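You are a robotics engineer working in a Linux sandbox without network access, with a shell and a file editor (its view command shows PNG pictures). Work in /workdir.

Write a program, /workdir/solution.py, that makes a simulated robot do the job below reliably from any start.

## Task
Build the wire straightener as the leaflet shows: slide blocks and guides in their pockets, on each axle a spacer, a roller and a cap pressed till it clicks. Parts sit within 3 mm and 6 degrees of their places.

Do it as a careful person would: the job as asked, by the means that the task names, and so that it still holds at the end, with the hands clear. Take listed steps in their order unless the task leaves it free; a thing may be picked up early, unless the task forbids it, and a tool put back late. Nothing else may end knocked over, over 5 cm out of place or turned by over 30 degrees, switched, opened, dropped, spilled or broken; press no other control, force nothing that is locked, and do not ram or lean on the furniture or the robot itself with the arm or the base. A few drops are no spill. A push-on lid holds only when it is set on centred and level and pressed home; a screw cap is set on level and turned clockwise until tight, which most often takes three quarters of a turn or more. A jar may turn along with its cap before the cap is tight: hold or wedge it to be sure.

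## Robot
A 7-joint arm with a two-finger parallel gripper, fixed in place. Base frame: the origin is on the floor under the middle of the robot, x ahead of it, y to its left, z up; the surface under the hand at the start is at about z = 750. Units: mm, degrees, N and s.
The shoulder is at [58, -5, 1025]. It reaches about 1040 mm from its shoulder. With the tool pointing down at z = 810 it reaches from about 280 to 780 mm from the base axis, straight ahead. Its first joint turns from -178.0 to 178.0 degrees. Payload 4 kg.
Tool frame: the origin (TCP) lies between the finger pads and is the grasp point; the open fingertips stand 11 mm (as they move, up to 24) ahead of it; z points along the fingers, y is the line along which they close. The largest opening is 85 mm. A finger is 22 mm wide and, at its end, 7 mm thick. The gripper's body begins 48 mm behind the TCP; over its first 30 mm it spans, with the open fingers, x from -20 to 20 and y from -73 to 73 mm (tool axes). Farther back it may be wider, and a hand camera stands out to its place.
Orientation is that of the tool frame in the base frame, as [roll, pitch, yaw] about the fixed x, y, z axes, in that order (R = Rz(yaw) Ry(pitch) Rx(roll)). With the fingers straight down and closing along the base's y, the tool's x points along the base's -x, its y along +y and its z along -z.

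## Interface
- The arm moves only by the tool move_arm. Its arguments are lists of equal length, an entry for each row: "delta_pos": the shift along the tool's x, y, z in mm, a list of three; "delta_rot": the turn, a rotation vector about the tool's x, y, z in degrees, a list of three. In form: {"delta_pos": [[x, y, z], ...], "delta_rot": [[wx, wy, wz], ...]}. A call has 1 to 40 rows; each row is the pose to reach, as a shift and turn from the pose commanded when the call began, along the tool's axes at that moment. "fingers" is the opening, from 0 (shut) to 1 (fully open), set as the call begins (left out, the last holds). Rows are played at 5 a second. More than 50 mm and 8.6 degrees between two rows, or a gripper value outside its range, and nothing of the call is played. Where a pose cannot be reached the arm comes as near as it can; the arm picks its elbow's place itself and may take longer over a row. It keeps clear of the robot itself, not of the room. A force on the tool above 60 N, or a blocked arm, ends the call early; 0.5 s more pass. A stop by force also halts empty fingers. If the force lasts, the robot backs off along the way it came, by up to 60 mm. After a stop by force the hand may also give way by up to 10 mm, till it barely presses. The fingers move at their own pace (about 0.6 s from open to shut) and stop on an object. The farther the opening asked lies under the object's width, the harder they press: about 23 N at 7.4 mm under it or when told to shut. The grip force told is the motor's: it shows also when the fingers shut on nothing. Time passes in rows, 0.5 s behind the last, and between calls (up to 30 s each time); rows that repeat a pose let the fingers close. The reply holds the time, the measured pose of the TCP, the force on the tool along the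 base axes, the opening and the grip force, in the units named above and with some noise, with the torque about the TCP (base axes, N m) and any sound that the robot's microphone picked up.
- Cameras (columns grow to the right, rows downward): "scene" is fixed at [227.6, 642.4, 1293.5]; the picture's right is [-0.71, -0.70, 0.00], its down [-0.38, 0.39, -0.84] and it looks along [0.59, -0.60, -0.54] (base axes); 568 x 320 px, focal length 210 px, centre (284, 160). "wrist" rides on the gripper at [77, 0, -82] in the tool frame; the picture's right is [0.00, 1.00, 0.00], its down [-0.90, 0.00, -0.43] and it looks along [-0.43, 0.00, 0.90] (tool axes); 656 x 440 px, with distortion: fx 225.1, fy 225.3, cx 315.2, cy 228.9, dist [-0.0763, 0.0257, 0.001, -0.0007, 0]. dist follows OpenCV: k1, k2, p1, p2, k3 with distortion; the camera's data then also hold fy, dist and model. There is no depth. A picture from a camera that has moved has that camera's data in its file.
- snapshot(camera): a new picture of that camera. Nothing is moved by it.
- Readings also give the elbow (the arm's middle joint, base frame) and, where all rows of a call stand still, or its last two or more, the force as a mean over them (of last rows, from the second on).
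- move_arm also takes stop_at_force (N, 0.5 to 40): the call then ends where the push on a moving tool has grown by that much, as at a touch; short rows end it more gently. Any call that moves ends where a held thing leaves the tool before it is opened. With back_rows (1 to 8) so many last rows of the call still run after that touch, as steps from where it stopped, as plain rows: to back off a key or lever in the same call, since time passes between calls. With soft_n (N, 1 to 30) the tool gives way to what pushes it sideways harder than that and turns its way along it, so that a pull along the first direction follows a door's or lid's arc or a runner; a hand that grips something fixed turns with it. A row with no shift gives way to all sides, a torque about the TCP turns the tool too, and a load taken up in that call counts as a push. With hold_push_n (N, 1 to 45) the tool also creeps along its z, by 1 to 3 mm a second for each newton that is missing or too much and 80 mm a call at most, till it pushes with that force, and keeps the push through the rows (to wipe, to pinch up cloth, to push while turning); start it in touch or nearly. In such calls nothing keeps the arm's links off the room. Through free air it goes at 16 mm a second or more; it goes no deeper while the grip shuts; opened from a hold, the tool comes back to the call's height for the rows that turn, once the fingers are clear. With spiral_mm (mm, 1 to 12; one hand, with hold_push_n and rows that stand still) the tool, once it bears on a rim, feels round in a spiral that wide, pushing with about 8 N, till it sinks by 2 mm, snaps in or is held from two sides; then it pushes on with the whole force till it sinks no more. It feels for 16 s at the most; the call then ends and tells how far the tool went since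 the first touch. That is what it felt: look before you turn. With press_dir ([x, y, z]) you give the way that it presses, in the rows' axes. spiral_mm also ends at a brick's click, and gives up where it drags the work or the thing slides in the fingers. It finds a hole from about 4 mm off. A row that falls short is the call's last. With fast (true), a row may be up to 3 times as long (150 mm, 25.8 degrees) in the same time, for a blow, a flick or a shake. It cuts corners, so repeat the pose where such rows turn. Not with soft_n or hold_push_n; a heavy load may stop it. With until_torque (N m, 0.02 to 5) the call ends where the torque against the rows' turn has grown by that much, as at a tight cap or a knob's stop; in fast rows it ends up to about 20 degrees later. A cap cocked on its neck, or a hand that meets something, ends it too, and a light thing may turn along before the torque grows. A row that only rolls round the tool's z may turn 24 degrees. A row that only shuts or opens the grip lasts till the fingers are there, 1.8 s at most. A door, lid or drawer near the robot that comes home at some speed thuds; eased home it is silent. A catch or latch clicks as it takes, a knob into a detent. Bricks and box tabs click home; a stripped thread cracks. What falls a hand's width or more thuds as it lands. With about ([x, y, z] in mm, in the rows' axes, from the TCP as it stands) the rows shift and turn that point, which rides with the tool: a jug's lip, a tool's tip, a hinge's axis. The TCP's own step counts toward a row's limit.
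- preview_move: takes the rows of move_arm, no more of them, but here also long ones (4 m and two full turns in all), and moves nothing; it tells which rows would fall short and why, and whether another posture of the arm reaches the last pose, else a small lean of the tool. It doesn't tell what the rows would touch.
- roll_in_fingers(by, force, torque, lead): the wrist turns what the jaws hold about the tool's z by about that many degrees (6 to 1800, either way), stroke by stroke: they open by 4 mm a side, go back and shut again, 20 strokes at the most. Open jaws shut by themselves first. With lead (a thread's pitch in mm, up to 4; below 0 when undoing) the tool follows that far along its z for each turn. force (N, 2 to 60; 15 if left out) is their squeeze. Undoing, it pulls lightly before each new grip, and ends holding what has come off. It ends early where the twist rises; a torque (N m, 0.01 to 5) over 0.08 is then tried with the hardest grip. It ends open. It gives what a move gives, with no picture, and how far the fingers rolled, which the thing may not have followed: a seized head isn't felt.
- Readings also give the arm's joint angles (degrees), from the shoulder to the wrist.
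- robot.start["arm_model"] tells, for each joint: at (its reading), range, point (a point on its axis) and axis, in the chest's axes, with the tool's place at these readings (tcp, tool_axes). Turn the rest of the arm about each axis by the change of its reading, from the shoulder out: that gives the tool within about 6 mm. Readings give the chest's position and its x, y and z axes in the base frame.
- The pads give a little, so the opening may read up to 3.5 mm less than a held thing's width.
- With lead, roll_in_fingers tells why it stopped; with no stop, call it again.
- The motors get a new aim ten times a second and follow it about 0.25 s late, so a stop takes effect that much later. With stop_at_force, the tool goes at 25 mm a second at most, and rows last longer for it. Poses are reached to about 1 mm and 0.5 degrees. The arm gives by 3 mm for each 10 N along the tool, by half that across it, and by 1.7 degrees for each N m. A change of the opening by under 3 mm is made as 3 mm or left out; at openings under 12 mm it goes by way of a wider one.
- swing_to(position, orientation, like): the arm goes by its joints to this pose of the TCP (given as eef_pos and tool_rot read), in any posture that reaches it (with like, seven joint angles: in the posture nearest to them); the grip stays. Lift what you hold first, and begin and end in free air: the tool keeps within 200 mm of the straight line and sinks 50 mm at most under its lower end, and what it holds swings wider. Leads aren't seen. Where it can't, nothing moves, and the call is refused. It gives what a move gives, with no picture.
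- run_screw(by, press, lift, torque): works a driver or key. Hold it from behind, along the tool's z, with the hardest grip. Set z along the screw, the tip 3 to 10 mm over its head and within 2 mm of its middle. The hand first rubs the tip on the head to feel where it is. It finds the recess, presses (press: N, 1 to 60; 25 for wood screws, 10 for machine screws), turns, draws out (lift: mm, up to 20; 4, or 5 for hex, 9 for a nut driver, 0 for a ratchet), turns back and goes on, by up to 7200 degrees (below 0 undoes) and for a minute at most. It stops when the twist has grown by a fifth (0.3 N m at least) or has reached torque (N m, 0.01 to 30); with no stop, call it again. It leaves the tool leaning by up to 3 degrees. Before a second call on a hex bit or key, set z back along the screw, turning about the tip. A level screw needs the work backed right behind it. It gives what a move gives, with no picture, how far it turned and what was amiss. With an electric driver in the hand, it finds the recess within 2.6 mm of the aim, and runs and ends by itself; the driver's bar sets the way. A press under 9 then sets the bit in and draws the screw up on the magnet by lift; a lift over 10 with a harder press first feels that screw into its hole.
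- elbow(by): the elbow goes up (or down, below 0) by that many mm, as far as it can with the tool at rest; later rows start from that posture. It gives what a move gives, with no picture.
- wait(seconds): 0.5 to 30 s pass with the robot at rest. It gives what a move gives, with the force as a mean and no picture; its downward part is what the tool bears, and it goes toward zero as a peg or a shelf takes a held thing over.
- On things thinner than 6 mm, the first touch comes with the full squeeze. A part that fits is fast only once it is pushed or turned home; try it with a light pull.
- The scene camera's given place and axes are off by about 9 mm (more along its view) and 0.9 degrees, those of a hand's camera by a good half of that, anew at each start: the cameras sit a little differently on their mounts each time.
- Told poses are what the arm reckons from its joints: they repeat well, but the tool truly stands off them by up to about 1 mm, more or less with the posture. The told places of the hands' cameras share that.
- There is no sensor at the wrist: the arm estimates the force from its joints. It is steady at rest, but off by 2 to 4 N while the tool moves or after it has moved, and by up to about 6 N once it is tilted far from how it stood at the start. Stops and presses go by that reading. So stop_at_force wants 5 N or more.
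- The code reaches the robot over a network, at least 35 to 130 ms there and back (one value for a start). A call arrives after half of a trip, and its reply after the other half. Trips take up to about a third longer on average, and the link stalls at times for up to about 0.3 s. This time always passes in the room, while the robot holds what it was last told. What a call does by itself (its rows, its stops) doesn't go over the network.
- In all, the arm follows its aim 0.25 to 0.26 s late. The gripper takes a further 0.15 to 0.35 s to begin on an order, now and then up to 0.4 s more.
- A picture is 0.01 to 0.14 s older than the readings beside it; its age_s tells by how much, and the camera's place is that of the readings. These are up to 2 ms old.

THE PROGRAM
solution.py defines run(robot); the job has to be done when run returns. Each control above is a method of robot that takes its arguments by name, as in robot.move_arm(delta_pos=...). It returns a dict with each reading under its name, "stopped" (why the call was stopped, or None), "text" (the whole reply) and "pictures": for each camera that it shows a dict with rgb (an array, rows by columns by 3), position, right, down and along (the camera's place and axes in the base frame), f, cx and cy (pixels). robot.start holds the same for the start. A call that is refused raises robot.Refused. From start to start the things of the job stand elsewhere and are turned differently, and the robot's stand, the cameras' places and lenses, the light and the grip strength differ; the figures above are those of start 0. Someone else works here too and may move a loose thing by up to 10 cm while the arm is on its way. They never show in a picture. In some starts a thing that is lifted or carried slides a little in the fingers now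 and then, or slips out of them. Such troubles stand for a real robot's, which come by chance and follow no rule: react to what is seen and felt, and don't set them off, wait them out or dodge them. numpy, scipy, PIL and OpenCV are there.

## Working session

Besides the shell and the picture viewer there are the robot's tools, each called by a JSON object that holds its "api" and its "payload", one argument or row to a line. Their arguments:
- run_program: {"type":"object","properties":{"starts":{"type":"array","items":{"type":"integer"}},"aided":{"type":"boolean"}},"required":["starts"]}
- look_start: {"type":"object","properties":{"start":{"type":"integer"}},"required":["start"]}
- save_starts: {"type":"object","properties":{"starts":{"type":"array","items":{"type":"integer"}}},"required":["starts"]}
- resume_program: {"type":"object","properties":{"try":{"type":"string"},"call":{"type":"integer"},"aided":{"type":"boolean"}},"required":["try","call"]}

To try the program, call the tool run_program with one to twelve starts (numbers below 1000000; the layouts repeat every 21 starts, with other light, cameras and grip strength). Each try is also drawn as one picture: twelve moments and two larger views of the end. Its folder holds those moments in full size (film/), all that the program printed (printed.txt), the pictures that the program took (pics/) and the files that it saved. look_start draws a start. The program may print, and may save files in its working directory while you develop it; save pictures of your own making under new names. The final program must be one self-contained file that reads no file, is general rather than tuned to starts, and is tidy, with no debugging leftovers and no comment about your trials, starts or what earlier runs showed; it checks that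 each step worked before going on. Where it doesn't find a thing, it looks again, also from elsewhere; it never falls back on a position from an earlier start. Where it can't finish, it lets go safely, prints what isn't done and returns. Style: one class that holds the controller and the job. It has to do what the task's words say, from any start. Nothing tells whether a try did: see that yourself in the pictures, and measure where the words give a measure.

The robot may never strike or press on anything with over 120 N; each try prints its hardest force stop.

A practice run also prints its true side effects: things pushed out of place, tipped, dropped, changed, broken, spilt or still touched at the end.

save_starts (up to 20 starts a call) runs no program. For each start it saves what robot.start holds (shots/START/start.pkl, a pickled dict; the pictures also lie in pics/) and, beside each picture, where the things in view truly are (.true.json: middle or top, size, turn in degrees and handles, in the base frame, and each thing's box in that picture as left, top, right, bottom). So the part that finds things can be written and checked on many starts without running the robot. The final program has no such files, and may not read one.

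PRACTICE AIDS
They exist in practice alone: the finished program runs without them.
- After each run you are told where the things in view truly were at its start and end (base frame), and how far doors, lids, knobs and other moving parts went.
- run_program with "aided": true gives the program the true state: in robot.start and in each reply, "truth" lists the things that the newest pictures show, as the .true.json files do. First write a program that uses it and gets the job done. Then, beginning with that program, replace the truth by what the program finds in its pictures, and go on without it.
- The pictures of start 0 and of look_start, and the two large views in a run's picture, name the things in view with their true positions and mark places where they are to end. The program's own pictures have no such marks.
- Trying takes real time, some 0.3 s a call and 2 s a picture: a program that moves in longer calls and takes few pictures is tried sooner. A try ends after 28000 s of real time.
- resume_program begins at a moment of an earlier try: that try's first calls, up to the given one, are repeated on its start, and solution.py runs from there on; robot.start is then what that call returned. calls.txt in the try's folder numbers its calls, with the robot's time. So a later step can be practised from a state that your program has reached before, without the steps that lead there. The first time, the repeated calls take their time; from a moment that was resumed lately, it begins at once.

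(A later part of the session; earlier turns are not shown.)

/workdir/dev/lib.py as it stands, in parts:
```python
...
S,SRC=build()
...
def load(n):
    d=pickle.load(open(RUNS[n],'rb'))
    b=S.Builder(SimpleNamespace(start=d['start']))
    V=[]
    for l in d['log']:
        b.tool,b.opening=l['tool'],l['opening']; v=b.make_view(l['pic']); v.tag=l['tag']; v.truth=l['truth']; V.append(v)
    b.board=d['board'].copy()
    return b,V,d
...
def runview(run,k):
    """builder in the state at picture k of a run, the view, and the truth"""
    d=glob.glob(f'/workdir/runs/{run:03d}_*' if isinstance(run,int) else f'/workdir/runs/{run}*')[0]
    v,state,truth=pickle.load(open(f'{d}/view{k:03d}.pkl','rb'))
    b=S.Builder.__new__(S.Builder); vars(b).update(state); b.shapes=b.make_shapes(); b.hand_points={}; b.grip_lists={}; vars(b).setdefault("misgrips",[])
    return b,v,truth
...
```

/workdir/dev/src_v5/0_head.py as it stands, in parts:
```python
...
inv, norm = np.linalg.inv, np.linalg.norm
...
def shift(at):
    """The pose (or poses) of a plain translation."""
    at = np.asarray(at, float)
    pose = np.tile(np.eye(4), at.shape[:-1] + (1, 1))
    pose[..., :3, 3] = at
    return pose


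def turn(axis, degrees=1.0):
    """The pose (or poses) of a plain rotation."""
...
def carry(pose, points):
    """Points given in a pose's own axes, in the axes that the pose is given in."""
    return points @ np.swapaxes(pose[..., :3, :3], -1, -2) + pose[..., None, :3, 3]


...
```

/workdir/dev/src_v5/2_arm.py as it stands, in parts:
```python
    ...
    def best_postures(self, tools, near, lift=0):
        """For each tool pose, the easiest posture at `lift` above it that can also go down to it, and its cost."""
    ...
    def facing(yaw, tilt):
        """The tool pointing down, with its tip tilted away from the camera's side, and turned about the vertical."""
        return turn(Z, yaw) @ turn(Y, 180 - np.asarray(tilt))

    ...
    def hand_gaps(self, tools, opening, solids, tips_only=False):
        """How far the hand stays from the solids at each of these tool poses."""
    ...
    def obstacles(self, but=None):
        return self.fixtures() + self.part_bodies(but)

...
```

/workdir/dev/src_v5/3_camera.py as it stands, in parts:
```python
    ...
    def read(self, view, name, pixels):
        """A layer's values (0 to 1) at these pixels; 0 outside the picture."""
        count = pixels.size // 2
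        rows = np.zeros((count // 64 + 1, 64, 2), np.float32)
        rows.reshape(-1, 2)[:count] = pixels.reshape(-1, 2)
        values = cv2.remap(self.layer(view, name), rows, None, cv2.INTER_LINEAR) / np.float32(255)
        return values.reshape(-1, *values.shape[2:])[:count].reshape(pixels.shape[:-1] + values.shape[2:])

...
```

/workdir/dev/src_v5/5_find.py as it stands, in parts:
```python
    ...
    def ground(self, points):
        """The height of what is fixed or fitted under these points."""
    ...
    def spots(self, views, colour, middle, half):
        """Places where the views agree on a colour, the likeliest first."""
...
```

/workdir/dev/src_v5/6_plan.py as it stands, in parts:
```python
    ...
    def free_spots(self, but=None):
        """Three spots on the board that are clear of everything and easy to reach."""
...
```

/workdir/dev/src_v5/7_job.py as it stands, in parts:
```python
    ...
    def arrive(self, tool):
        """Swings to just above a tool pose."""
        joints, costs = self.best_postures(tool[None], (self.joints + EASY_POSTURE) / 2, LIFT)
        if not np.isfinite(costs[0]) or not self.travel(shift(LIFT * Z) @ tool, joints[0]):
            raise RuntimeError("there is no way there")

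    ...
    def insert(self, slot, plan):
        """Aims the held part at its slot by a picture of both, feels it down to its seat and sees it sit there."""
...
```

```bash
cd /workdir; kill -- -$(cat /tmp/bash_jobs.1000/e534a0416170/pid); cat src/1_init.py src/6_plan.py src/7_job.py
```

```text
class Builder:
    """The controller and the job."""

    def __init__(self, robot):
        self.robot = robot
        self.focus = self.target = None  # the place where a part is being fetched, and the slot that is being filled
        self.lag = 0.0  # how far the tool is kept above the pose that the arm aims for
        self.off_centre = 0.0  # where the fingers meet, along the tool's y
        self.note(robot.start)
        points = robot.start["arm_model"]["point"]
        self.shoulder = np.add(robot.start["chest position"], [points[0][0], points[0][1], points[1][2]])
        self.mount = np.eye(4)  # the camera's true pose in its told one
        self.lens = (inv(self.tool) @ self.make_view(robot.start["pictures"]["wrist"]).told)[:3, 3]
        self.white = np.ones(3)  # the gains that take out the camera's colour cast
        self.shapes = self.make_shapes()
        self.hand_points, self.grip_lists = {}, {}
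        self.random = np.random.default_rng(0)
        self.table = 750.0
        self.board = self.bed = self.held = None
        self.oriented = False  # whether the camera's place, the board and the bed are known
        self.stage = "block"  # the kind of part that is being fitted
        self.furniture, self.loose = [], []
        self.troubles = []  # the places where fetching a part went wrong
        self.misgrips = []  # the places and tool poses of picks that didn't work
        axles = FIXED_AXLES + BLOCK_POCKETS
        self.slots = [SimpleNamespace(kind=kind, at=np.array(at, float), filled=False, clicked=False,
                                      tries=0, misses=0, presses=0)
                      for kind, places in zip(KINDS, (BLOCK_POCKETS, axles, axles, axles, GUIDE_POCKETS))
                      for at in places]


    # ---------------------------------------------------------------- planning grips

    @staticmethod
    def alike(kind):
        """The turns that leave a part looking the same."""
        turns = turn(Z, np.arange(0, 360, 10 if KINDS[kind].round else 180))
        return np.vstack([turns, turns @ turn(Y, 180)]) if kind in ("spacer", "roller") else turns

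    def grips(self, kind, by_axle):
        """The ways to hold a part: for each turn of the tool in the part's axes, its places along the pads."""
        if (kind, by_axle) in self.grip_lists:
            return self.grip_lists[kind, by_axle]
        spec, found = KINDS[kind], []
        own = self.part_solids(kind, np.eye(4))
        if by_axle:
            sides = [(own[1].pose @ turn(Z, yaw), 2 * own[1].half, 1.0) for yaw in range(0, 180, 15)]
        else:
            sides = [(np.eye(4), spec.size, 0.0)] + [(turn(Z, 90), spec.size, 0.2)] * (not spec.round)
            sides += [(turn(X, 90), spec.size, 0.5)] * (kind != "block")
        for (side, size, penalty), tilt in product(sides, np.arange(-180, 180, 10 if by_axle else 5)):
            long, width, high = size if by_axle else abs(np.array(size) @ side[:3, :3]).round()
            on_line = by_axle or (spec.round and side[2, 2] > 0.5)
            across = [0] if on_line else np.arange(0.5 - long / 2, long / 2)
            face = grid(across, [0], np.arange(0.5 - high / 2, high / 2))
            if spec.round and not on_line:
                face = face[norm(face, axis=1) < long / 2]
            lean = turn(Y, 180 - tilt)
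            face = face @ lean[:3, :3]
            places = grid(np.arange(-12, 13, 3), [0], face[:, 2].min() + np.arange(4, 22, 1.25))
            beside = face - places[:, None]
            covered = np.sum((abs(beside[..., 0]) < PAD_HALF_WIDTH - 2.5) & (beside[..., 2] < 0), 1)
            hold = covered if on_line else np.sqrt(covered) * 0.7
            tools = side @ lean @ shift(places - np.interp(width, *FINGER_REACH) * Z)
            costs = penalty + 10 / np.clip(hold, 1, 13) + (places[:, 0] / 14) ** 2 + 0.004 * places[:, 2]
            good = (hold > 3) & (self.hand_gaps(tools, width + 6, own, True) > 2.4)
            if good.any():
                found.append(SimpleNamespace(tools=tools[good], costs=costs[good], width=width))
        self.grip_lists[kind, by_axle] = found
        return found

    def room(self, tools, width, solids, own):
        """The widest extra opening, and the cost of the tightness, with which the hand can come down to a tool pose."""
        fixed, parts = solids
        way = shift(np.outer([0, 10, 25, LIFT], Z)) @ tools
        for extra, penalty in ((14, 0), (9, 0.3), (5, 0.9)):
            gaps = [min(self.hand_gaps(way, opening, group).min() for opening in (width, width + extra))
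                    for group in (fixed, parts)]
            if min(gaps) > 0.9 and self.hand_gaps(way, width + extra, own).min() > 1.9:
                return extra, penalty + max(5 - gaps[1], 0) * 0.25
        return 0, np.inf

    def misgrips_at(self, part):
        """The tool poses with which picking has already failed where this part is."""
        return [tool for place, tool in self.misgrips if norm(place - part.pose[:3, 3]) < 10]

    def plan(self, part, goals, goal_costs, most_tilt, worth, by_axle=False):
        """The best grip with which a part can be both picked up and put down at one of the goals."""
        poses = part.pose @ self.alike(part.kind), goals
        solids = self.fixtures(), self.part_bodies(part)
        options = []
        for grip in self.grips(part.kind, by_axle):
            middle, ends = grip.tools[grip.costs.argmin()], []
            for tools, limit in zip((poses[0] @ middle, goals @ middle), (62, most_tilt)):
                tilts = angle(tools[:, :3, 2], -Z)
                ends.append(np.where(tilts < limit, (tilts / 45) ** 2, np.inf))
            if max(costs.min() for costs in ends) < np.inf:
                for pose, costs in zip(poses, ends):
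                    fit = np.isfinite(costs)
                    costs[fit] += self.best_postures(pose[fit] @ middle, EASY_POSTURE, LIFT)[1]
                for tool in self.misgrips_at(part):
                    ends[0] += ramp(angle((poses[0] @ middle)[:, :3, 0], tool[:3, 0]), 70, 0)
                ends[1] += goal_costs(goals @ middle)
                options.append((grip.costs.min() + ends[0].min() + ends[1].min(), grip, ends))
        best = None
        for bound, grip, ends in sorted(options, key=lambda option: option[0]):
            if bound >= worth:
                break
            tables, extras = [], [{}, {}]
            for pose, costs in zip(poses, ends):
                fit = np.flatnonzero(costs < worth)
                gaps = self.hand_gaps(pose[fit, None] @ grip.tools, grip.width + 4, solids[0] + solids[1], True)
                tables.append(np.full((len(pose), len(grip.tools)), np.inf))
                tables[-1][fit] = np.where(gaps > 1.1, costs[fit, None] + 0.8 * np.maximum(2 - gaps, 0), np.inf)
            while True:
                totals = grip.costs + tables[0].min(0) + tables[1].min(0)
                place = totals.argmin()
                if totals[place] >= worth:
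                    break
                rows = [table[:, place].argmin() for table in tables]
                unchecked = [k for k in (0, 1) if rows[k] not in extras[k]]
                if not unchecked:
                    worth = totals[place]
                    best = SimpleNamespace(start=poses[0][rows[0]], goal=goals[rows[1]], tool=grip.tools[place],
                                           width=grip.width, extras=[extras[k][rows[k]] for k in (0, 1)])
                    break
                k = unchecked[0]
                pose = poses[k][rows[k]]
                extras[k][rows[k]], cost = self.room(pose @ grip.tools[place], grip.width, solids,
                                                     self.part_solids(part.kind, pose))
                tables[k][rows[k]] += cost
        return best

    def plan_fitting(self, part, slot):
        """A plan to bring a part straight into its slot, best with the camera looking down on it there."""
        def view_costs(tools):
            return angle(tools[:, :3, :3] @ (self.lens - 20 * Z), Z) / 40

        goals = self.seat(slot) @ turn(Z, np.arange(0, 360, 10 if KINDS[part.kind].round else 180))
        return self.plan(part, goals, view_costs, 36, 4.3 + 0.3 * slot.tries)

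    def free_spots(self, but=None):
        """Three spots on the board that are clear of everything and easy to reach."""
        points = carry(self.board, grid(np.arange(-135, 20, 15), np.arange(-285, 286, 15), [BOARD_SIZE[2] / 2]))
        free = self.gaps(points[:, None] + 8 * Z, self.part_bodies(but) + self.slabs()[1:] + self.furniture, 90)
        reach = norm((points - self.shoulder)[:, :2], axis=1)
        costs = abs(reach - 520) / 6 - free + norm(points - self.bed[:3, 3], axis=1) / 20
        spots = []
        for _ in range(3):
            spots.append(points[costs.argmin()])
            costs[norm(points - spots[-1], axis=1) < 70] = np.inf
        return spots

    def free_poses(self, kind, but=None):
        """Poses on the free spots of the board, by ways to rest: standing first, then tilted, then lying."""
        spec = KINDS[kind]
        spins = turn(Z, np.arange(0, 360, 30 if spec.round else 90))
        rests = [np.eye(4)[None]] + [turn(Y, spec.rights * share) @ spins for share in (0.5, 1) if spec.rights]
        rests += [turn(Y, tilt) @ spins for tilt in ((90, 102, 112, 180) if kind == "cap" else (90,))]
        places = shift(self.free_spots(but))[:, None, None] @ turn(Z, np.arange(0, 360, 20))[:, None]
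        heights = [-carry(turns, self.corners(kind))[..., 2].min(1) for turns in rests]
        return [(places @ shift(np.outer(up, Z)) @ turns).reshape(-1, 4, 4) for up, turns in zip(heights, rests)]

    def plan_staging(self, part):
        """A plan to put a part on a free spot: standing if it can be, else lying ready to be stood up from there."""
        for by_axle, goals in product((False, True)[:1 + (part.kind == "block")], self.free_poses(part.kind, part)):
            costs = np.zeros(len(goals))
            if abs(goals[0, 2, 2]) < 0.5:
                lifting = shift(goals[:, :3, 3]) @ self.facing(np.degrees(np.arctan2(*goals[:, 1::-1, 2].T)), -50)
                for tools in (lifting, lifting @ turn(Z, 180)):
                    costs += np.minimum(self.best_postures(tools, EASY_POSTURE, LIFT)[1], 3)
            plan = self.plan(part, goals, lambda tools: costs, 56, 12.0, by_axle)
            if plan:
                return plan
        return None

    # ---------------------------------------------------------------- handling parts

    def arrive(self, tool):
        """Swings to just above a tool pose."""
        joints, costs = self.best_postures(tool[None], (self.joints + EASY_POSTURE) / 2, LIFT)
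        if not np.isfinite(costs[0]) or not self.travel(shift(LIFT * Z) @ tool, joints[0]):
            raise RuntimeError("there is no way there")

    def rise(self, by, **options):
        """Moves straight up, and stops pushing on what is below."""
        return self.move(shift((by + self.lag) * Z) @ self.tool, **options)

    def push(self, by, force, step=1.0):
        """Goes on down by this much, or till the push has grown by the force; tells whether something bore it."""
        return not self.move(shift(-by * Z) @ self.tool, step=step, stop_at_force=force) or self.lag > 2.5

    def check_hold(self):
        if abs(self.opening - self.held.width) > 1.5:
            raise RuntimeError(f"the {self.held.kind} slipped in the fingers, or out of them")

    def pick(self, part, plan):
        """Makes sure from above that the part is still there, grips it and lifts it."""
        self.focus = part.pose[:3, 3]
        self.misgrips.append((self.focus, plan.start @ plan.tool))
        self.fingers(plan.width + plan.extras[0])
        self.arrive(plan.start @ plan.tool)
        pose, misfit = self.fit(part.kind, plan.start, [self.look()], self.obstacles(part), NEARBY)
        if misfit > max(0.5, part.misfit + 0.25) or norm(pose[:3, 3] - plan.start[:3, 3]) > 4:
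            if not part.examined or len(self.misgrips_at(part)) < 3:
                raise RuntimeError(f"the {part.kind} isn't where it was")
            pose = plan.start  # close looks keep finding it there, so it is only hard to see from over the grip
        tool = pose @ plan.tool @ shift(-self.off_centre * Y)
        if self.move(shift(20 * Z) @ tool, step=12, stop_at_force=10):
            self.settle(tool, step=4, stop_at_force=8)
        if self.tool[2, 3] > tool[2, 3] + 2.5:
            raise RuntimeError(f"the fingers met something over the {part.kind}")
        self.fingers(0)
        if not -2.5 < self.opening - plan.width < 1.5:
            self.fingers(plan.width + plan.extras[0])
            raise RuntimeError(f"the grip on the {part.kind} is wrong")
        grip = inv(self.tool) @ pose
        grip[1, 3] = self.off_centre
        self.held = SimpleNamespace(kind=part.kind, grip=grip, width=self.opening)
        self.loose = [other for other in self.loose if other is not part]
        self.rise(LIFT, step=15)
        self.check_hold()
        self.misgrips.pop()

    def let_go(self, extra):
        """Takes the load off the arm, opens the fingers and draws them up and away."""
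        if self.lag > 5:
            self.rise(-3)
        self.fingers(self.held.width + extra)
        self.held = None
        self.rise(LIFT, step=12)

    def see_held(self, view):
        """Finds how the part sits in the fingers, also where it has slid; tells whether it could be made out."""
        start = self.tool @ self.held.grip
        freedom = leeway(self.tool[:3, 2], 0.3, 5), leeway(self.tool[:3, 1], 0.7, 0.3)
        fits = [self.fit(self.held.kind, shift(by * self.tool[:3, 0]) @ start, [view], [], freedom, (3, 2, 2))
                for by in np.arange(-6, 7, 1.5)]
        pose, misfit = min(fits, key=lambda found: found[1] + 0.02 * norm(found[0][:3, 3] - start[:3, 3]))
        if misfit > 0.55:
            return False
        self.held.grip = inv(self.tool) @ pose
        self.off_centre = (self.off_centre + np.clip(self.held.grip[1, 3], -2.5, 2.5)) / 2
        return True

    def set_down(self, goal, extra):
        """Puts the held part down at a free pose."""
        self.arrive(goal @ inv(self.held.grip))
        self.check_hold()
        tool = goal @ inv(self.held.grip)
        if self.move(shift(12 * Z) @ tool, step=12, stop_at_force=10):
            self.move(shift(-3 * Z) @ tool, step=1.5, stop_at_force=6)
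        self.check_hold()
        self.loose.append(SimpleNamespace(kind=self.held.kind, pose=goal, misfit=0.0, sure=False, marked=Z,
                                          examined=False))
        self.let_go(extra)

    def put_aside(self):
        """Sets the held part down as upright as its grip allows."""
        rests = self.free_poses(self.held.kind)
        goals = np.vstack(rests)
        tools = goals @ inv(self.held.grip)
        ranks = np.repeat(np.arange(len(rests)), [len(poses) for poses in rests])
        costs = ranks + (angle(tools[:, :3, 2], -Z) / 35) ** 2 + self.best_postures(tools, self.joints, LIFT)[1]
        best = np.argsort(costs)[:60]
        gaps = self.hand_gaps(tools[best], self.held.width + 10, self.obstacles())
        self.set_down(goals[best[np.argmin(costs[best] + np.maximum(1 - gaps, 0))]], 10)

    def see_bed(self, views):
        """The small shift that takes the bed from its known pose to where these views show it, if they do."""
        hiders = self.bed_fittings() + self.part_bodies()
        if self.held:
            hiders += self.part_solids(self.held.kind, self.tool @ self.held.grip)
        bed, misfit = self.fit("bed", self.bed, views, hiders, NEARBY, (3, 2, 2))
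        if misfit < 0.5 and norm(bed[:3, 3] - self.bed[:3, 3]) < 2 + len(views) / 2:
            return bed @ inv(self.bed)
        if len(views) > 1:
            self.oriented = False
            raise RuntimeError("the bed isn't where it was")
        return np.eye(4)

    def feel_home(self, seat):
        """Lowers the held part and, once it has found its way in, pushes it home; tells whether it is there."""
        def height():
            self.check_hold()
            return (self.tool @ self.held.grip)[2, 3] - seat[2, 3]

        kind, entry = self.held.kind, KINDS[self.held.kind].entry
        if not (self.push(height() - entry + 6, 8, step=1.2) or self.push(height() + 8, 8, step=2.5)):
            raise RuntimeError(f"there is nothing under the {kind}")
        if height() < min(entry - 3.5, 6):
            for force in (14, 20):
                if not (self.target.clicked if kind == "cap" else height() < 2):
                    self.push(height() + force / 2, force)
            if height() < (4.5 if kind == "cap" else 3):
                return True
        self.rise(max(entry + 7 - height(), 4), step=6)
        return False

    def insert(self, slot, plan):
        """Aims the held part at its slot by a picture of both, feels it down to its seat and sees it sit there."""
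        kind, entry = slot.kind, KINDS[slot.kind].entry
        self.arrive(plan.goal @ inv(self.held.grip))
        self.target, slot.clicked, slot.presses = slot, False, 0
        for attempt in range(MOST_MISSES):
            self.check_hold()
            self.move(shift((entry + 7) * Z) @ plan.goal @ inv(self.held.grip), step=10, rest=2, stop_at_force=10)
            self.check_hold()
            view = self.look()
            if not self.see_held(view) and attempt:
                raise RuntimeError(f"the {kind} can't be made out in the fingers")
            seat = shift(AIM_OFFSETS[slot.misses % len(AIM_OFFSETS)]) @ self.see_bed([view]) @ plan.goal
            if not self.settle(shift((entry + 4) * Z) @ seat @ inv(self.held.grip), stop_at_force=8):
                raise RuntimeError(f"the {kind} didn't get over its place")
            if self.feel_home(seat):
                self.let_go(plan.extras[1])
                self.note_seated([slot], [self.look()])
                if not slot.filled:
                    raise RuntimeError(f"the {kind} isn't seen in its place")
                return
            slot.misses += 1
        raise RuntimeError(f"the {kind} won't go in")

    def press(self, slot):
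        """Presses a cap with the lower edge of the shut fingertips till it clicks."""
        self.fingers(0)
        top = self.seat(slot)[:3, 3] + KINDS["cap"].size[2] / 2 * Z
        yaws, tilts = grid(np.arange(0, 360, 20), [-30, -20, -12, -4, 4, 12, 20, 30]).T
        edges = np.outer(np.sign(tilts), (PAD_HALF_WIDTH - 1) * X) + np.interp(0, *FINGER_REACH) * Z
        tools = shift(top) @ self.facing(yaws, tilts) @ shift(-edges)
        costs = self.best_postures(tools, self.joints, LIFT)[1] + (tilts / 30) ** 2
        tool = tools[np.argmin(costs + 10 * (self.hand_gaps(tools, 0, self.obstacles(slot)) < 3))]
        self.arrive(tool)
        self.target = slot
        self.settle(shift(8 * Z) @ tool, step=10, stop_at_force=8)
        slot.presses += 1
        self.push(22 + 8 * slot.presses, 14 + 8 * slot.presses)
        self.rise(LIFT, step=12)

    def note_seated(self, slots, views):
        """Notes which of these slots the views show filled."""
        moved = self.see_bed(views)
        for slot in slots:
            seat = moved @ self.seat(slot)
            pose, misfit = self.fit(slot.kind, seat, views, self.fixtures() + self.fitted_bodies(slot), NEARBY)
            slot.filled = (misfit < (0.66 if slot.kind == "roller" else 0.76)
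                           and norm(pose[:3, 3] - seat[:3, 3]) < (3.8 if len(views) > 1 else 5.5))

    def inspect(self):
        """Looks at the bed from several sides: which of the uppermost slots are filled, and what lies loose there."""
        views, middle = [], self.bed[:3, 3] + 40 * Z
        for way in (Z - 0.5 * Y, Z - 0.6 * X, Z + 0.5 * Y):
            views.append(self.look_at(middle + 80 * way[1] * Y, way, 190, views))
        self.bed = self.see_bed(views) @ self.bed
        self.note_seated([slot for slot in self.open_slots() if slot.tries], views)
        self.note_seated([slot for slot in self.slots
                          if slot.filled and not any(over.filled for over in self.stack(slot)[1])], views)
        if self.lacking():
            self.scan(views, middle, (80, 160))

    # ---------------------------------------------------------------- the job

    def stack(self, slot):
        """The slots under this one and those over it."""
        same = [other for other in self.slots if (other.at == slot.at).all()]
        place = [other is slot for other in same].index(True)
        return same[:place], same[place + 1:]

    def open_slots(self):
        """The slots that can be filled now, in the leaflet's order."""
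        return [slot for slot in self.slots if not slot.filled and all(under.filled for under in self.stack(slot)[0])]

    def silent_caps(self):
        """The slots whose caps are on but haven't been heard to click."""
        return [slot for slot in self.slots if slot.kind == "cap" and slot.filled and not slot.clicked]

    def choose(self, kind):
        """The loose part of a kind that promises the least trouble; where there is doubt, as seen from close by."""
        def troubles(part):
            return sum(norm(part.pose[:2, 3] - place[:2]) < 25 for place in self.troubles)

        def effort(part):
            reach = norm(part.pose[:3, 3] - self.shoulder)
            return troubles(part) + part.misfit + 0.3 * (part.pose[2, 2] < 0.9) + reach / 2000

        if not any(part.kind == kind for part in self.loose):
            self.survey()
        part = min((part for part in self.loose if part.kind == kind), key=effort, default=None)
        if part is None:
            raise RuntimeError(f"no {kind} can be found")
        self.focus = part.pose[:3, 3]
        if troubles(part) or not part.sure or part.misfit > 0.35 or part.pose[2, 2] < 0.99:
            part = self.examine(part)
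        if part is None:
            raise RuntimeError(f"the {kind} isn't where it was")
        return part

    def in_way(self, part, slot):
        """Whether a loose part lies in a slot or over it."""
        seat, size = self.seat(slot)[:3, 3], KINDS[slot.kind].size
        return (norm(part.pose[:2, 3] - seat[:2]) < (size[0] + KINDS[part.kind].size[0]) / 2
                and carry(part.pose, self.corners(part.kind))[:, 2].max() > seat[2] - size[2] / 2)

    def step(self, slot):
        """Fits a part into the slot, or else brings that part, or another that is in the way, to a better place."""
        slot.tries += 1
        part = self.choose(slot.kind)
        hindrances = [other for other in self.loose if other is not part and self.in_way(other, slot)]
        plan = not hindrances and self.plan_fitting(part, slot)
        if plan:
            self.pick(part, plan)
            self.insert(slot, plan)
            return
        near = sorted((norm(other.pose[:3, 3] - part.pose[:3, 3]), k) for k, other in enumerate(self.loose))
        for other in hindrances or [self.loose[k] for distance, k in near if distance < 70]:
            plan = self.plan_staging(other)
            if plan:
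                self.pick(other, plan)
                self.set_down(plan.goal, plan.extras[1])
                return
        self.troubles += [other.pose[:3, 3] for other in hindrances]
        raise RuntimeError(f"there is no way to fetch the {slot.kind}")

    def free_hand(self):
        """Lifts the hand clear and sets down what it holds; gives the place where a part slipped out, if any."""
        place = None
        if self.held:
            self.fingers(0)
            self.held.width = self.opening
            if self.opening < 4:
                place, self.held = self.tool[:3, 3], None
        if self.tool[2, 3] < self.table + CLEAR_HEIGHT:
            self.rise(self.table + CLEAR_HEIGHT - self.tool[2, 3], step=12)
        if self.held:
            self.put_aside()
        return place

    def recover(self):
        """Frees the hand after a setback, and looks again where it happened."""
        if self.focus is not None:
            self.troubles.append(self.focus)
        fetching, slipped = self.held is None, self.free_hand()
        if not self.oriented:
            return
        if self.target or (slipped is not None and norm(slipped[:2] - self.bed[:2, 3]) < 160):
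            self.inspect()
        elif fetching and self.focus is not None:
            self.search(self.focus)
        if slipped is not None and self.lacking():
            self.search(slipped)
            if self.lacking():
                self.survey()

    def advance(self):
        """Does the next thing that is to be done; tells whether there was one."""
        self.focus = self.target = None
        unpressed = [slot for slot in self.silent_caps() if slot.presses < MOST_PRESSES]
        waiting = [slot for slot in self.open_slots() if slot.tries < MOST_TRIES]
        doubtful = [part for part in self.loose if part.misfit > 0.5 and not part.examined]
        stage = waiting[0].kind if waiting else None
        if not self.oriented:
            self.orient()
        elif unpressed:
            self.press(unpressed[0])
        elif stage != self.stage:
            self.inspect()
            self.stage = stage
        elif not waiting:
            return False
        elif doubtful:
            doubtful[0].examined = True
            self.examine(doubtful[0])
        else:
            self.step(waiting[0])
        return True

    def build(self):
        """Works through the leaflet, recovering from setbacks, and tells what isn't done."""
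        for setbacks in range(MOST_SETBACKS):
            try:
                if setbacks:
                    self.recover()
                while self.advance():
                    pass
                break
            except (RuntimeError, ValueError, self.robot.Refused) as setback:
                print(f"setback: {setback}")
        self.finish()

    def finish(self):
        """Leaves the hand empty and clear of the work."""
        try:
            self.free_hand()
        except RuntimeError:
            if self.held:
                self.push(self.tool[2, 3] - self.table, 6, step=4)
                self.let_go(10)
        missing = [f"the {slot.kind} at {slot.at.tolist()}" for slot in self.slots if not slot.filled]
        missing += [f"the click of the cap at {slot.at.tolist()}" for slot in self.silent_caps()]
        print("not done: " + ", ".join(missing) if missing else "the straightener is built")


def run(robot):
    Builder(robot).build()
```

```bash
cd /workdir; cat dev/t_route.py; echo ------; cat dev/t_stuck.py; echo -----; cat dev/lib.py; cat dev/mk.sh; cat dev/ed.py
```

```text
from lib import *
import time
rng=np.random.default_rng(int(sys.argv[1])); N=int(sys.argv[2])
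runs=['031_start2133','031_start185','031_start2165','033_start7001','024_start175','023_start180']
res=[]
for run in runs:
    b,v,t=runview(run,30); vars(b).pop('depth',None); b.random=np.random.default_rng(0)
    for s in b.slots: s.clicked=False
    b.held=None; sol=b.obstacles(); used=[]
    def go(pose,joints,b=b): b.tool,b.joints=pose,joints; used.append(1); return True
    b.swing=go; b.glide=lambda p,j: go(p,j)
    n=0
    while n<N:
        zone=rng.integers(3)
        at=[[rng.uniform(130,215),rng.uniform(-420,0)],[rng.uniform(130,215),rng.uniform(-100,450)],[rng.uniform(-200,200),rng.uniform(330,420)]][zone]
        p=S.carry(b.board,np.array([[*at,6]]))[0]; p[2]=b.ground(p[None])[0]+26
        tool=S.shift(p)@b.facing(rng.uniform(0,360),0)@S.turn(S.Y,rng.uniform(-45,45))
        way=S.shift(np.outer([0,10,25,S.LIFT],S.Z))@tool
        b.opening=32.
        if b.hand_gaps(way,32,sol).min()<0.9 or b.hand_gaps(way,32,b.furniture).min()>15: continue
        j,c=b.best_postures(tool[None],S.EASY_POSTURE,S.LIFT)
        if not c[0]<2.5: continue
        spot=b.free_spots()[rng.integers(3)]
        other=S.shift(spot+24*S.Z)@b.facing(rng.uniform(0,360),0)@S.turn(S.Y,rng.uniform(-30,30))
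        j2,c2=b.best_postures(other[None],S.EASY_POSTURE,S.LIFT)
        if not c2[0]<1.5 or b.hand_gaps(other[None],32,sol)[0]<1: continue
        n+=1; r=[]
        for a,ja,g in ((tool,j[0],other),(other,j2[0],tool)):
            b.tool,b.joints=S.shift(S.LIFT*S.Z)@a,ja; used.clear(); t0=time.time()
            try: b.arrive(g); ok=1
            except RuntimeError: ok=0
            r+=[ok,len(used),time.time()-t0]
        res.append([zone]+r)
        if not (r[0] and r[3]) and len(sys.argv)>3: print(run,zone,r[0],r[3],np.round(at),tool[:3,2],tool[:3,0],b.hand_gaps(way,32,b.furniture))
R=np.array(res)
for z in range(3):
    m=R[R[:,0]==z]; print('zone',z,len(m),'out ok %.3f legs %.1f t %.2f | in ok %.3f legs %.1f t %.2f'%tuple(m[:,1:].mean(0)),'max t %.1f'%m[:,[3,6]].max())
------
from lib import *
b,v,t=runview('031_start2133',46)
print(b.tool,b.joints,b.opening)
b.opening=17.7
sol=b.obstacles()
for h in (0,30,65):
    T=S.shift(h*S.Z)@b.tool
    print('h',h,'gaps',[b.hand_gaps(T[None],b.opening,[f])[0].round(1) for f in b.furniture], b.hand_gaps(T[None],b.opening,sol)[0].round(1))
    inward=S.unit((b.shoulder-T[:3,3])*[1,1,0])
    for yaw in (-60,-30,0,30):
        d=S.turn(S.Z,yaw)[:3,:3]@inward
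        line=S.shift(np.outer(np.linspace(0,1,12),120*d+80*S.Z))@T
        print('  ',yaw,d,b.hand_gaps(line,b.opening,sol).round(1))
-----
import sys, glob, pickle, numpy as np, cv2
from types import SimpleNamespace
def build(extra=''):
    src=''.join(open(f).read() for f in sorted(glob.glob('/workdir/src/[0-9]_*.py')))
    src=src.replace('part = max(found','self.last = found; part = max(found')
    ns={'__name__':'sol'}; exec(compile(src+extra,'/workdir/solution.py','exec'),ns); return SimpleNamespace(**ns),src
S,SRC=build()
RUNS={int(f.split('start')[1].split('/')[0]):f for f in sorted(glob.glob('/workdir/runs/00[78]_start*/data.pkl'))}
def load(n):
    d=pickle.load(open(RUNS[n],'rb'))
    b=S.Builder(SimpleNamespace(start=d['start']))
    V=[]
    for l in d['log']:
        b.tool,b.opening=l['tool'],l['opening']; v=b.make_view(l['pic']); v.tag=l['tag']; v.truth=l['truth']; V.append(v)
    b.board=d['board'].copy()
    return b,V,d
def loadc(n):
    b,V,d=load(n)
    M=pickle.load(open('/workdir/dev/mounts.pkl','rb'))
    b.mount,b.table,b.white,b.board,b.bed=M[n]; b.furniture=[S.span(b.board,(-135,85),(390,630),(-6,104))]
    b.lens=(np.linalg.inv(V[0].tool)@b.camera(V[0]))[:3,3]
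    return b,V,d
def crop(b,v,p,r=40,size=200):
    c=b.project(v,np.array(p,float)); dist=np.linalg.norm(b.camera(v)[:3,3]-p); k=size/(2*r*225/dist)
    M=np.array([[k,0,size/2-k*c[0]],[0,k,size/2-k*c[1]]])
    return cv2.warpAffine(np.clip(v.rgb,0,255).astype(np.uint8),M,(size,size),flags=cv2.INTER_CUBIC),M
def sheet(ims,cols,out):
    ims=list(ims)
    while len(ims)%cols: ims.append(ims[0]*0)
    cv2.imwrite(out,np.vstack([np.hstack(ims[i:i+cols]) for i in range(0,len(ims),cols)])[...,::-1])
def draw(b,v,name,pose,r=40,size=240,hiders=(),at=None):
    im,M=crop(b,v,pose[:3,3] if at is None else at,r,size); im=im.copy()
    a,ac,off,clear,px=b.edges(v,name,pose,2,list(hiders)+b.fingers_in(v))
    for p,q,c in zip(b.project(v,a),b.project(v,a+ac*off[:,None]),clear):
        p=M@np.r_[p,1]; q=M@np.r_[q,1]
        if c>.3: cv2.line(im,tuple(p.round().astype(int)),tuple(q.round().astype(int)),(255,0,255),1)
        cv2.circle(im,tuple(p.round().astype(int)),1,(0,255,0) if c>.5 else (255,0,0),-1)
    return im
def kind_of(t):
    k=[k for k in S.KINDS if k in t['name']]; return k[0] if k else None
def centre_of(p):
    return p.pose[:3,3]+(p.pose[:3,2]*15.5 if p.kind=='block' else 0)
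def err(p,t,off):
    c=np.array(t['centre'])+off
    if p.kind=='block':
        d=min((p.pose[:3,3]+s*15.5*p.pose[:3,2]-c for s in(1,-1)),key=np.linalg.norm)
    else: d=p.pose[:3,3]-c
    tilt=S.angle(p.pose[:3,2],S.Z); tilt=min(tilt,180-tilt); tt=min(t['tilt'],180-t['tilt'])
    dy=0
    if not S.KINDS[p.kind].round and not t['tilt']: dy=(np.degrees(np.arctan2(p.pose[1,1],p.pose[0,1]))-t['yaw']+90)%180-90
    return d,tilt-tt,dy
class Fake:
    """kinematic stand-in: swing_to/move_arm go exactly where asked"""
    class Refused(Exception): pass
    def __init__(s,start): s.start=start; s.log=[]; s.r={k:start[k] for k in ('eef_pos','tool_rot','joint angles','grip_width','wrist_force')}; s.r['stopped']=None
    def swing_to(s,position,orientation,like):
        s.log.append(np.abs(np.array(like)-s.r['joint angles']).max()); s.r.update({'eef_pos':position,'tool_rot':orientation,'joint angles':like}); return s.r
def runview(run,k):
    """builder in the state at picture k of a run, the view, and the truth"""
    d=glob.glob(f'/workdir/runs/{run:03d}_*' if isinstance(run,int) else f'/workdir/runs/{run}*')[0]
    v,state,truth=pickle.load(open(f'{d}/view{k:03d}.pkl','rb'))
    b=S.Builder.__new__(S.Builder); vars(b).update(state); b.shapes=b.make_shapes(); b.hand_points={}; b.grip_lists={}; vars(b).setdefault("misgrips",[])
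    return b,v,truth
np.set_printoptions(suppress=True,precision=2,linewidth=200)
#!/bin/bash
cd /workdir
if [ "$1" = final ]; then cat src/[0-9]_*.py > solution.py; else cat src/[0-9]_*.py dev/tail.py > solution.py; fi
python -m py_compile solution.py && wc -l solution.py
def sub(p,old,new):
    p='/workdir/'+p
    s=open(p).read(); assert s.count(old)==1,(p,old,s.count(old)); open(p,'w').write(s.replace(old,new))
def between(p,a,b,new):
    s=open('/workdir/'+p).read(); i=s.index(a); j=s.index(b,i) if b else len(s)
    open('/workdir/'+p,'w').write(s[:i]+new+s[j:])
```

```bash
cd /workdir/dev; export OMP_NUM_THREADS=1 OPENBLAS_NUM_THREADS=1
cat > t_route_gen.py <<'E'
from lib import *
import time
rng=np.random.default_rng(0)
runs=['031_start2133','031_start185','031_start2165','033_start7001','024_start175','023_start180']
cases=[]
for run in runs:
    try: b,v,t=runview(run,30)
    except Exception as e: print(run,e); continue
    b.held=None; sol=b.obstacles(); b.opening=32.
    print(run,len(b.furniture),[ (S.inv(b.board)@f.pose)[:3,3].round() for f in b.furniture],[f.half.round() for f in b.furniture],flush=True)
    t0=time.time(); n=0; tries=0; spots=b.free_spots()
    while n<40 and time.time()-t0<50:
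        tries+=1
        zone=rng.integers(3)
        at=[[rng.uniform(130,215),rng.uniform(-420,0)],[rng.uniform(130,215),rng.uniform(-100,450)],[rng.uniform(-200,200),rng.uniform(330,420)]][zone]
        p=S.carry(b.board,np.array([[*at,6]]))[0]; p[2]=b.ground(p[None])[0]+26
        tool=S.shift(p)@b.facing(rng.uniform(0,360),0)@S.turn(S.Y,rng.uniform(-45,45))
        j,c=b.best_postures(tool[None],S.EASY_POSTURE,S.LIFT)
        if not c[0]<2.5: continue
        way=S.shift(np.outer([0,10,25,S.LIFT],S.Z))@tool
        if b.hand_gaps(way,32,b.furniture).min()>15 or b.hand_gaps(way,32,sol).min()<0.9: continue
        for _ in range(20):
            spot=spots[rng.integers(3)]
            other=S.shift(spot+24*S.Z)@b.facing(rng.uniform(0,360),0)@S.turn(S.Y,rng.uniform(-30,30))
            j2,c2=b.best_postures(other[None],S.EASY_POSTURE,S.LIFT)
            if c2[0]<1.5 and b.hand_gaps(other[None],32,sol)[0]>1: break
        else: continue
        n+=1; cases.append((run,zone,at,tool,j[0],other,j2[0]))
    print(' ',n,tries,time.time()-t0,flush=True)
pickle.dump(cases,open('route_cases.pkl','wb'))
E
timeout 500 python t_route_gen.py
```

```text
031_start2133 3 [array([ 405., -480.,  334.]), array([481., 400., 232.]), array([-25., 511.,  49.])] [array([195., 420., 360.]), array([200., 500., 400.]), array([111., 121.,  56.])]
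  0 28533 50.00119137763977
031_start185 3 [array([ 405., -480.,  334.]), array([481., 400., 232.]), array([-25., 511.,  49.])] [array([195., 420., 360.]), array([200., 500., 400.]), array([111., 121.,  56.])]
  0 27112 50.00035738945007
031_start2165 3 [array([ 405., -480.,  334.]), array([481., 400., 232.]), array([-25., 510.,  49.])] [array([195., 420., 360.]), array([200., 500., 400.]), array([111., 121.,  56.])]
  0 26243 50.00132179260254
033_start7001 3 [array([ 405., -480.,  334.]), array([481., 400., 232.]), array([-25., 511.,  49.])] [array([195., 420., 360.]), array([200., 500., 400.]), array([111., 121.,  56.])]
  0 25942 50.001089334487915
024_start175 3 [array([ 405., -480.,  334.]), array([481., 400., 232.]), array([-25., 510.,  49.])] [array([195., 420., 360.]), array([200., 500., 400.]), array([111., 121.,  56.])]
  0 24257 50.00140857696533
023_start180 3 [array([ 405., -480.,  334.]), array([481., 400., 232.]), array([-25., 511.,  49.])] [array([195., 420., 360.]), array([200., 500., 400.]), array([111., 121.,  56.])]
  0 27092 50.002054929733276
```

```bash
cd /workdir/dev; export OMP_NUM_THREADS=1 OPENBLAS_NUM_THREADS=1
cat > /tmp/d.py <<'E'
import sys; sys.path.insert(0,'/workdir/dev')
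from lib import *
rng=np.random.default_rng(0)
b,v,t=runview('031_start2133',30); b.held=None; sol=b.obstacles()
print(b.board,b.table)
for _ in range(15):
        zone=rng.integers(3)
        at=[[rng.uniform(130,215),rng.uniform(-420,0)],[rng.uniform(130,215),rng.uniform(-100,450)],[rng.uniform(-200,200),rng.uniform(330,420)]][zone]
        p=S.carry(b.board,np.array([[*at,6]]))[0]; p[2]=b.ground(p[None])[0]+26
        tool=S.shift(p)@b.facing(rng.uniform(0,360),0)@S.turn(S.Y,rng.uniform(-45,45))
        j,c=b.best_postures(tool[None],S.EASY_POSTURE,S.LIFT)
        way=S.shift(np.outer([0,10,25,S.LIFT],S.Z))@tool
        print(zone,p,c,b.hand_gaps(way,32,b.furniture).min(),b.hand_gaps(way,32,sol).min())
E
python /tmp/d.py; grep -n "def ground" -A12 ../src/*.py
```

```text
[[  1.    -0.    -0.   634.83]
 [  0.     1.     0.   129.27]
 [  0.    -0.     1.   755.37]
 [  0.     0.     0.     1.  ]] 750.0
2 [799.79 513.93 776.  ] [inf] -8.45805584236922 -8.45805584236922
1 [764.93 500.89 776.  ] [inf] -16.270297325342725 -16.270297325342725
0 [ 790.39 -113.14  787.37] [inf] -61.10844558794133 -61.10844558794133
1 [823.01 387.09 776.  ] [inf] -37.523933099533764 -37.523933099533764
2 [577.81 510.69 776.  ] [inf] -37.83892868037415 -37.83892868037415
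1 [840.49 154.28 776.  ] [inf] -72.85357718797104 -72.85357718797104
0 [ 839.48 -266.05  776.  ] [inf] -64.89691811325997 -64.89691811325997
0 [ 799.34 -207.29  776.  ] [inf] -65.32527111636807 -65.32527111636807
0 [773.85 -26.45 787.37] [0.15] -23.05824804223468 -23.05824804223468
1 [803.82 446.09 787.37] [inf] -8.720937139939679 -8.720937139939679
0 [825.29 100.81 776.  ] [inf] -111.96461618626921 -111.96461618626921
2 [790.66 533.34 776.  ] [inf] -68.61800220506333 -68.61800220506333
2 [807.11 462.98 776.  ] [inf] -14.376857427607689 -14.376857427607689
2 [639.78 542.89 776.  ] [inf] -55.98293500949687 -55.98293500949687
1 [846.87 338.58 776.  ] [inf] -28.295019078410633 -28.295019078410633
../src/5_find.py:4:    def ground(self, points):
../src/5_find.py-5-        """The height of what is fixed or fitted under these points."""
../src/5_find.py-6-        heights = np.full(points.shape[:-1], self.table)
../src/5_find.py-7-        for body in self.slabs() + self.bed_fittings() + self.fitted_bodies():
../src/5_find.py-8-            local = abs((points[..., :2] - body.pose[:2, 3]) @ body.pose[:2, :2])
../src/5_find.py-9-            over = norm(local, axis=-1) < body.half[0] if body.cylinder else (local < body.half[:2]).all(-1)
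../src/5_find.py-10-            heights[over] = np.maximum(heights[over], body.pose[2, 3] + body.half[2])
../src/5_find.py-11-        return heights
../src/5_find.py-12-
../src/5_find.py-13-    @staticmethod
../src/5_find.py-14-    def match(image, points, size, yaws):
../src/5_find.py-15-        """Where a rectangle best covers the image's 1s, with -1s before and beside it: the quality and the pose."""
../src/5_find.py-16-        pitch = norm(points[0, 1] - points[0, 0])
```

```bash
cd /workdir/dev; export OMP_NUM_THREADS=1 OPENBLAS_NUM_THREADS=1
python - <<'E'
s=open('t_route_gen.py').read()
s=s.replace("[[rng.uniform(130,215),rng.uniform(-420,0)],[rng.uniform(130,215),rng.uniform(-100,450)],[rng.uniform(-200,200),rng.uniform(330,420)]]","[[rng.uniform(60,180),rng.uniform(-400,-60)],[rng.uniform(60,180),rng.uniform(-100,350)],[rng.uniform(-200,150),rng.uniform(280,390)]]")
s=s.replace("print(' ',n,tries,time.time()-t0,flush=True)","print(' ',n,tries,time.time()-t0,cnt,flush=True)").replace("t0=time.time(); n=0;","cnt=[0,0,0]; t0=time.time(); n=0;")
s=s.replace("        way=S.shift","        cnt[0]+=1\n        way=S.shift").replace("        for _ in range(20):","        cnt[1]+=1\n        for _ in range(20):").replace("<50:","<25:")
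open('t_route_gen.py','w').write(s)
E
timeout 500 python t_route_gen.py
```

```text
031_start2133 3 [array([ 405., -480.,  334.]), array([481., 400., 232.]), array([-25., 511.,  49.])] [array([195., 420., 360.]), array([200., 500., 400.]), array([111., 121.,  56.])]
  0 14583 25.00077772140503 [6399, 138, 0]
031_start185 3 [array([ 405., -480.,  334.]), array([481., 400., 232.]), array([-25., 511.,  49.])] [array([195., 420., 360.]), array([200., 500., 400.]), array([111., 121.,  56.])]
  0 15338 25.00117063522339 [5210, 128, 0]
031_start2165 3 [array([ 405., -480.,  334.]), array([481., 400., 232.]), array([-25., 510.,  49.])] [array([195., 420., 360.]), array([200., 500., 400.]), array([111., 121.,  56.])]
  0 15162 25.019315242767334 [5956, 181, 0]
033_start7001 3 [array([ 405., -480.,  334.]), array([481., 400., 232.]), array([-25., 511.,  49.])] [array([195., 420., 360.]), array([200., 500., 400.]), array([111., 121.,  56.])]
  0 14206 25.000542402267456 [6669, 201, 0]
024_start175 3 [array([ 405., -480.,  334.]), array([481., 400., 232.]), array([-25., 510.,  49.])] [array([195., 420., 360.]), array([200., 500., 400.]), array([111., 121.,  56.])]
  0 14395 25.00016474723816 [6754, 230, 0]
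023_start180 3 [array([ 405., -480.,  334.]), array([481., 400., 232.]), array([-25., 511.,  49.])] [array([195., 420., 360.]), array([200., 500., 400.]), array([111., 121.,  56.])]
  0 15816 25.000790119171143 [6913, 125, 0]
```

```bash
cd /workdir/dev; export OMP_NUM_THREADS=1 OPENBLAS_NUM_THREADS=1
sed -i 's/spot+24\*S.Z/spot+34*S.Z/; s/b.ground(p\[None\])\[0\]+26/b.ground(p[None])[0]+31/' t_route_gen.py
timeout 500 python t_route_gen.py
cat > t_route.py <<'E'
from lib import *
import time
cases=pickle.load(open('route_cases.pkl','rb'))
res=[]; B={}
for i,(run,zone,at,tool,j,other,j2) in enumerate(cases):
    if run not in B:
        b,v,t=runview(run,30); vars(b).pop('depth',None); b.random=np.random.default_rng(0); b.held=None; b.opening=32.
        B[run]=b
    b=B[run]; used=[]; sol=b.obstacles(); least=[]
    def go(pose,joints,b=b): b.tool,b.joints=pose,joints; used.append(1); return True
    b.swing=go; b.glide=lambda p,j: go(p,j)
    r=[]
    for a,ja,g in ((tool,j,other),(other,j2,tool)):
        b.tool,b.joints=S.shift(S.LIFT*S.Z)@a,ja; used.clear(); t0=time.time()
        try: b.arrive(g); ok=1
        except RuntimeError: ok=0
        r+=[ok,len(used),time.time()-t0]
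    res.append([zone]+r)
    if not (r[0] and r[3]) and len(sys.argv)>1: print(i,run,zone,r[0],r[3],np.round(at),tool[:3,2],tool[:3,0],b.hand_gaps(S.shift(np.outer([0,10,25,S.LIFT],S.Z))@tool,32,b.furniture),flush=True)
R=np.array(res)
for z in range(3):
    m=R[R[:,0]==z]; print('zone',z,len(m),'out ok %.3f legs %.1f t %.2f | in ok %.3f legs %.1f t %.2f'%tuple(m[:,1:].mean(0)),'max t %.1f'%m[:,[3,6]].max())
E
timeout 400 python t_route.py v
```

```text
031_start2133 3 [array([ 405., -480.,  334.]), array([481., 400., 232.]), array([-25., 511.,  49.])] [array([195., 420., 360.]), array([200., 500., 400.]), array([111., 121.,  56.])]
  40 1210 1.6318295001983643 [547, 40, 0]
031_start185 3 [array([ 405., -480.,  334.]), array([481., 400., 232.]), array([-25., 511.,  49.])] [array([195., 420., 360.]), array([200., 500., 400.]), array([111., 121.,  56.])]
  40 1829 2.3850560188293457 [602, 40, 0]
031_start2165 3 [array([ 405., -480.,  334.]), array([481., 400., 232.]), array([-25., 510.,  49.])] [array([195., 420., 360.]), array([200., 500., 400.]), array([111., 121.,  56.])]
  40 1257 1.7144649028778076 [469, 40, 0]
033_start7001 3 [array([ 405., -480.,  334.]), array([481., 400., 232.]), array([-25., 511.,  49.])] [array([195., 420., 360.]), array([200., 500., 400.]), array([111., 121.,  56.])]
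  40 1224 1.5667452812194824 [562, 40, 0]
024_start175 3 [array([ 405., -480.,  334.]), array([481., 400., 232.]), array([-25., 510.,  49.])] [array([195., 420., 360.]), array([200., 500., 400.]), array([111., 121.,  56.])]
  40 989 1.2633113861083984 [459, 40, 0]
023_start180 3 [array([ 405., -480.,  334.]), array([481., 400., 232.]), array([-25., 511.,  49.])] [array([195., 420., 360.]), array([200., 500., 400.]), array([111., 121.,  56.])]
  40 1559 2.2121737003326416 [675, 40, 0]
zone 0 83 out ok 1.000 legs 1.7 t 0.02 | in ok 1.000 legs 1.7 t 0.02 max t 0.1
zone 1 30 out ok 1.000 legs 2.0 t 0.03 | in ok 1.000 legs 2.0 t 0.03 max t 0.1
zone 2 127 out ok 1.000 legs 1.5 t 0.01 | in ok 1.000 legs 1.6 t 0.01 max t 0.1
```

```bash
cd /workdir/dev; export OMP_NUM_THREADS=1 OPENBLAS_NUM_THREADS=1
ls -d ../runs/*7026*; d=$(ls -d ../runs/*7026*); uniq -c $d/printed.txt | head; tail -30 $d/calls.txt | cut -c1-250; python t_stuck.py; cat ../src/3_camera.py | grep -n "def look_at" -A40
```

```text
../runs/035_start7026
     45 setback: there is no way there
      1 not done: the spacer at [-14.0, -33.0], the roller at [14.0, 66.0], the roller at [14.0, 0.0], the roller at [14.0, -66.0], the roller at [-14.0, 33.0], the roller at [-14.0, -33.0], the cap at [14.0, 66.0], the cap at [14.0, 0.0], the cap at [14.0, -66.0], the cap at [-14.0, 33.0], the cap at [-14.0, -33.0], the guide at [0.0, 112.0], the guide at [0.0, -112.0]
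260 426.1 s move_arm
261 427.6 s move_arm
262 428.5 s move_arm
263 430.0 s move_arm
264 431.0 s move_arm
265 432.5 s move_arm
266 433.4 s move_arm
267 434.9 s move_arm
268 435.9 s move_arm
269 437.4 s move_arm
270 438.4 s move_arm
271 439.8 s move_arm
272 440.8 s move_arm
273 442.2 s move_arm
274 443.1 s move_arm
275 444.6 s move_arm
276 445.6 s move_arm
277 447.2 s move_arm
278 448.1 s move_arm
279 449.6 s move_arm
280 450.5 s move_arm
281 452.0 s move_arm
282 452.9 s move_arm
283 454.4 s move_arm
284 455.4 s move_arm
285 456.8 s move_arm
286 457.8 s move_arm
287 464.6 s move_arm
288 466.3 s move_arm
289 467.9 s move_arm
[[  0.94  -0.02   0.34 801.5 ]
 [ -0.02  -1.    -0.   107.1 ]
 [  0.34  -0.    -0.94 835.1 ]
 [  0.     0.     0.     1.  ]] [  9.9  57.7   0.9  55.5   3.6  47.2 -12.9] 31.6
h 0 gaps [np.float64(11.4), np.float64(14.1), np.float64(20.0)] 11.4
   -60 [-0.62  0.79  0.  ] [11.4 20.  20.  20.  20.  20.  20.  20.  20.  20.  20.  20. ]
   -30 [-0.93  0.37  0.  ] [11.4 15.5 19.5 17.5 15.3 20.  20.  20.  20.  20.  20.  20. ]
   0 [-0.99 -0.14  0.  ] [11.4  9.9  8.3  6.8 10.3 20.  20.  20.  20.  20.  20.  20. ]
   30 [-0.79 -0.62  0.  ] [11.4  4.7 -2.1 -8.6 -0.3  8.1 16.4 20.  20.  20.  20.  20. ]
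h 30 gaps [np.float64(11.4), np.float64(20.0), np.float64(20.0)] 11.4
   -60 [-0.62  0.79  0.  ] [11.4 20.  20.  20.  20.  20.  20.  20.  20.  20.  20.  20. ]
   -30 [-0.93  0.37  0.  ] [11.4 15.5 19.5 20.  20.  20.  20.  20.  20.  20.  20.  20. ]
   0 [-0.99 -0.14  0.  ] [11.4  9.9  8.3  6.8 10.3 20.  20.  20.  20.  20.  20.  20. ]
   30 [-0.79 -0.62  0.  ] [11.4  4.7 -2.1 -8.6 -0.3  8.1 16.4 20.  20.  20.  20.  20. ]
h 65 gaps [np.float64(11.4), np.float64(20.0), np.float64(20.0)] 11.4
   -60 [-0.62  0.79  0.  ] [11.4 20.  20.  20.  20.  20.  20.  20.  20.  20.  20.  20. ]
   -30 [-0.93  0.37  0.  ] [11.4 15.5 19.5 20.  20.  20.  20.  20.  20.  20.  20.  20. ]
   0 [-0.99 -0.14  0.  ] [11.4  9.9  8.3  6.8 10.2 20.  20.  20.  20.  20.  20.  20. ]
   30 [-0.79 -0.62  0.  ] [11.4  4.7 -2.1 -8.6 -0.3  8.1 16.4 20.  20.  20.  20.  20. ]
14:    def look_at(self, target, way, distance, unlike=(), spin=180):
15-        """Takes a picture of a point from as near the wished way as can be, but not from where others were taken.
16-
17-        `spin` is the wished side of the camera: 0 toward the robot, 180 away from it.
18-        """
19-        wishes = grid(np.arange(-80, 81, 40), np.arange(-30, 61, 10), np.arange(0, 360, 20), [1, 1.25, 1.6])
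20-        tools = self.facing(self.bearing(target) + wishes[:, 0], wishes[:, 1]) @ turn(Z, wishes[:, 2])
21-        ways = tools[:, :3, :3] @ unit(0.33 * X - Z)
22-        eyes = target + ways * distance * wishes[:, 3:]
23-        tools[:, :3, 3] = eyes - tools[:, :3, :3] @ self.lens
24-        joints, costs = self.best_postures(tools, self.joints)
25-        costs += angle(ways, way) / 12 + abs((wishes[:, 2] - spin + 180) % 360 - 180) / 120 + 5 * (wishes[:, 3] - 1)
26-        for view in unlike:
27-            costs += np.maximum(28 - angle(ways, self.camera(view)[:3, 3] - target), 0) / 3
28-        costs += 5 * self.blocked(np.tile(target, (len(eyes), 1)), eyes, self.fixtures())
29-        order = np.argsort(costs)[:np.isfinite(costs).sum()]
30-        solids, tries = self.obstacles(), 0
31-        for i in order:
32-            if self.hand_gaps(tools[i:i + 1], self.opening, solids)[0] > 15:
33-                if self.travel(tools[i], joints[i]):
34-                    return self.look()
35-                tries += 1
36-                if tries == 8:
37-                    break
38-        raise RuntimeError("there is no place to look from")
39-
40-    def bearing(self, point):
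41-        """The direction of a point from the shoulder."""
42-        return np.degrees(np.arctan2(point[1] - self.shoulder[1], point[0] - self.shoulder[0]))
43-
44-    def camera(self, view):
45-        return view.told @ self.mount
46-
47-    def project(self, view, points):
48-        camera = self.camera(view)
49-        local = (camera[:3, :3].T @ (points - camera[:3, 3]).reshape(-1, 3).T).astype(np.float32)
50-        x, y = np.clip(local[:2] / np.maximum(local[2], 1e-3), -2.5, 2.5)
51-        k1, k2, p1, p2, k3 = view.dist.tolist()
52-        r2 = x * x + y * y
53-        scale = 1 + r2 * (k1 + r2 * (k2 + r2 * k3))
54-        bent = [x * scale + 2 * p1 * x * y + p2 * (r2 + 2 * x * x), y * scale + p1 * (r2 + 2 * y * y) + 2 * p2 * x * y]
```

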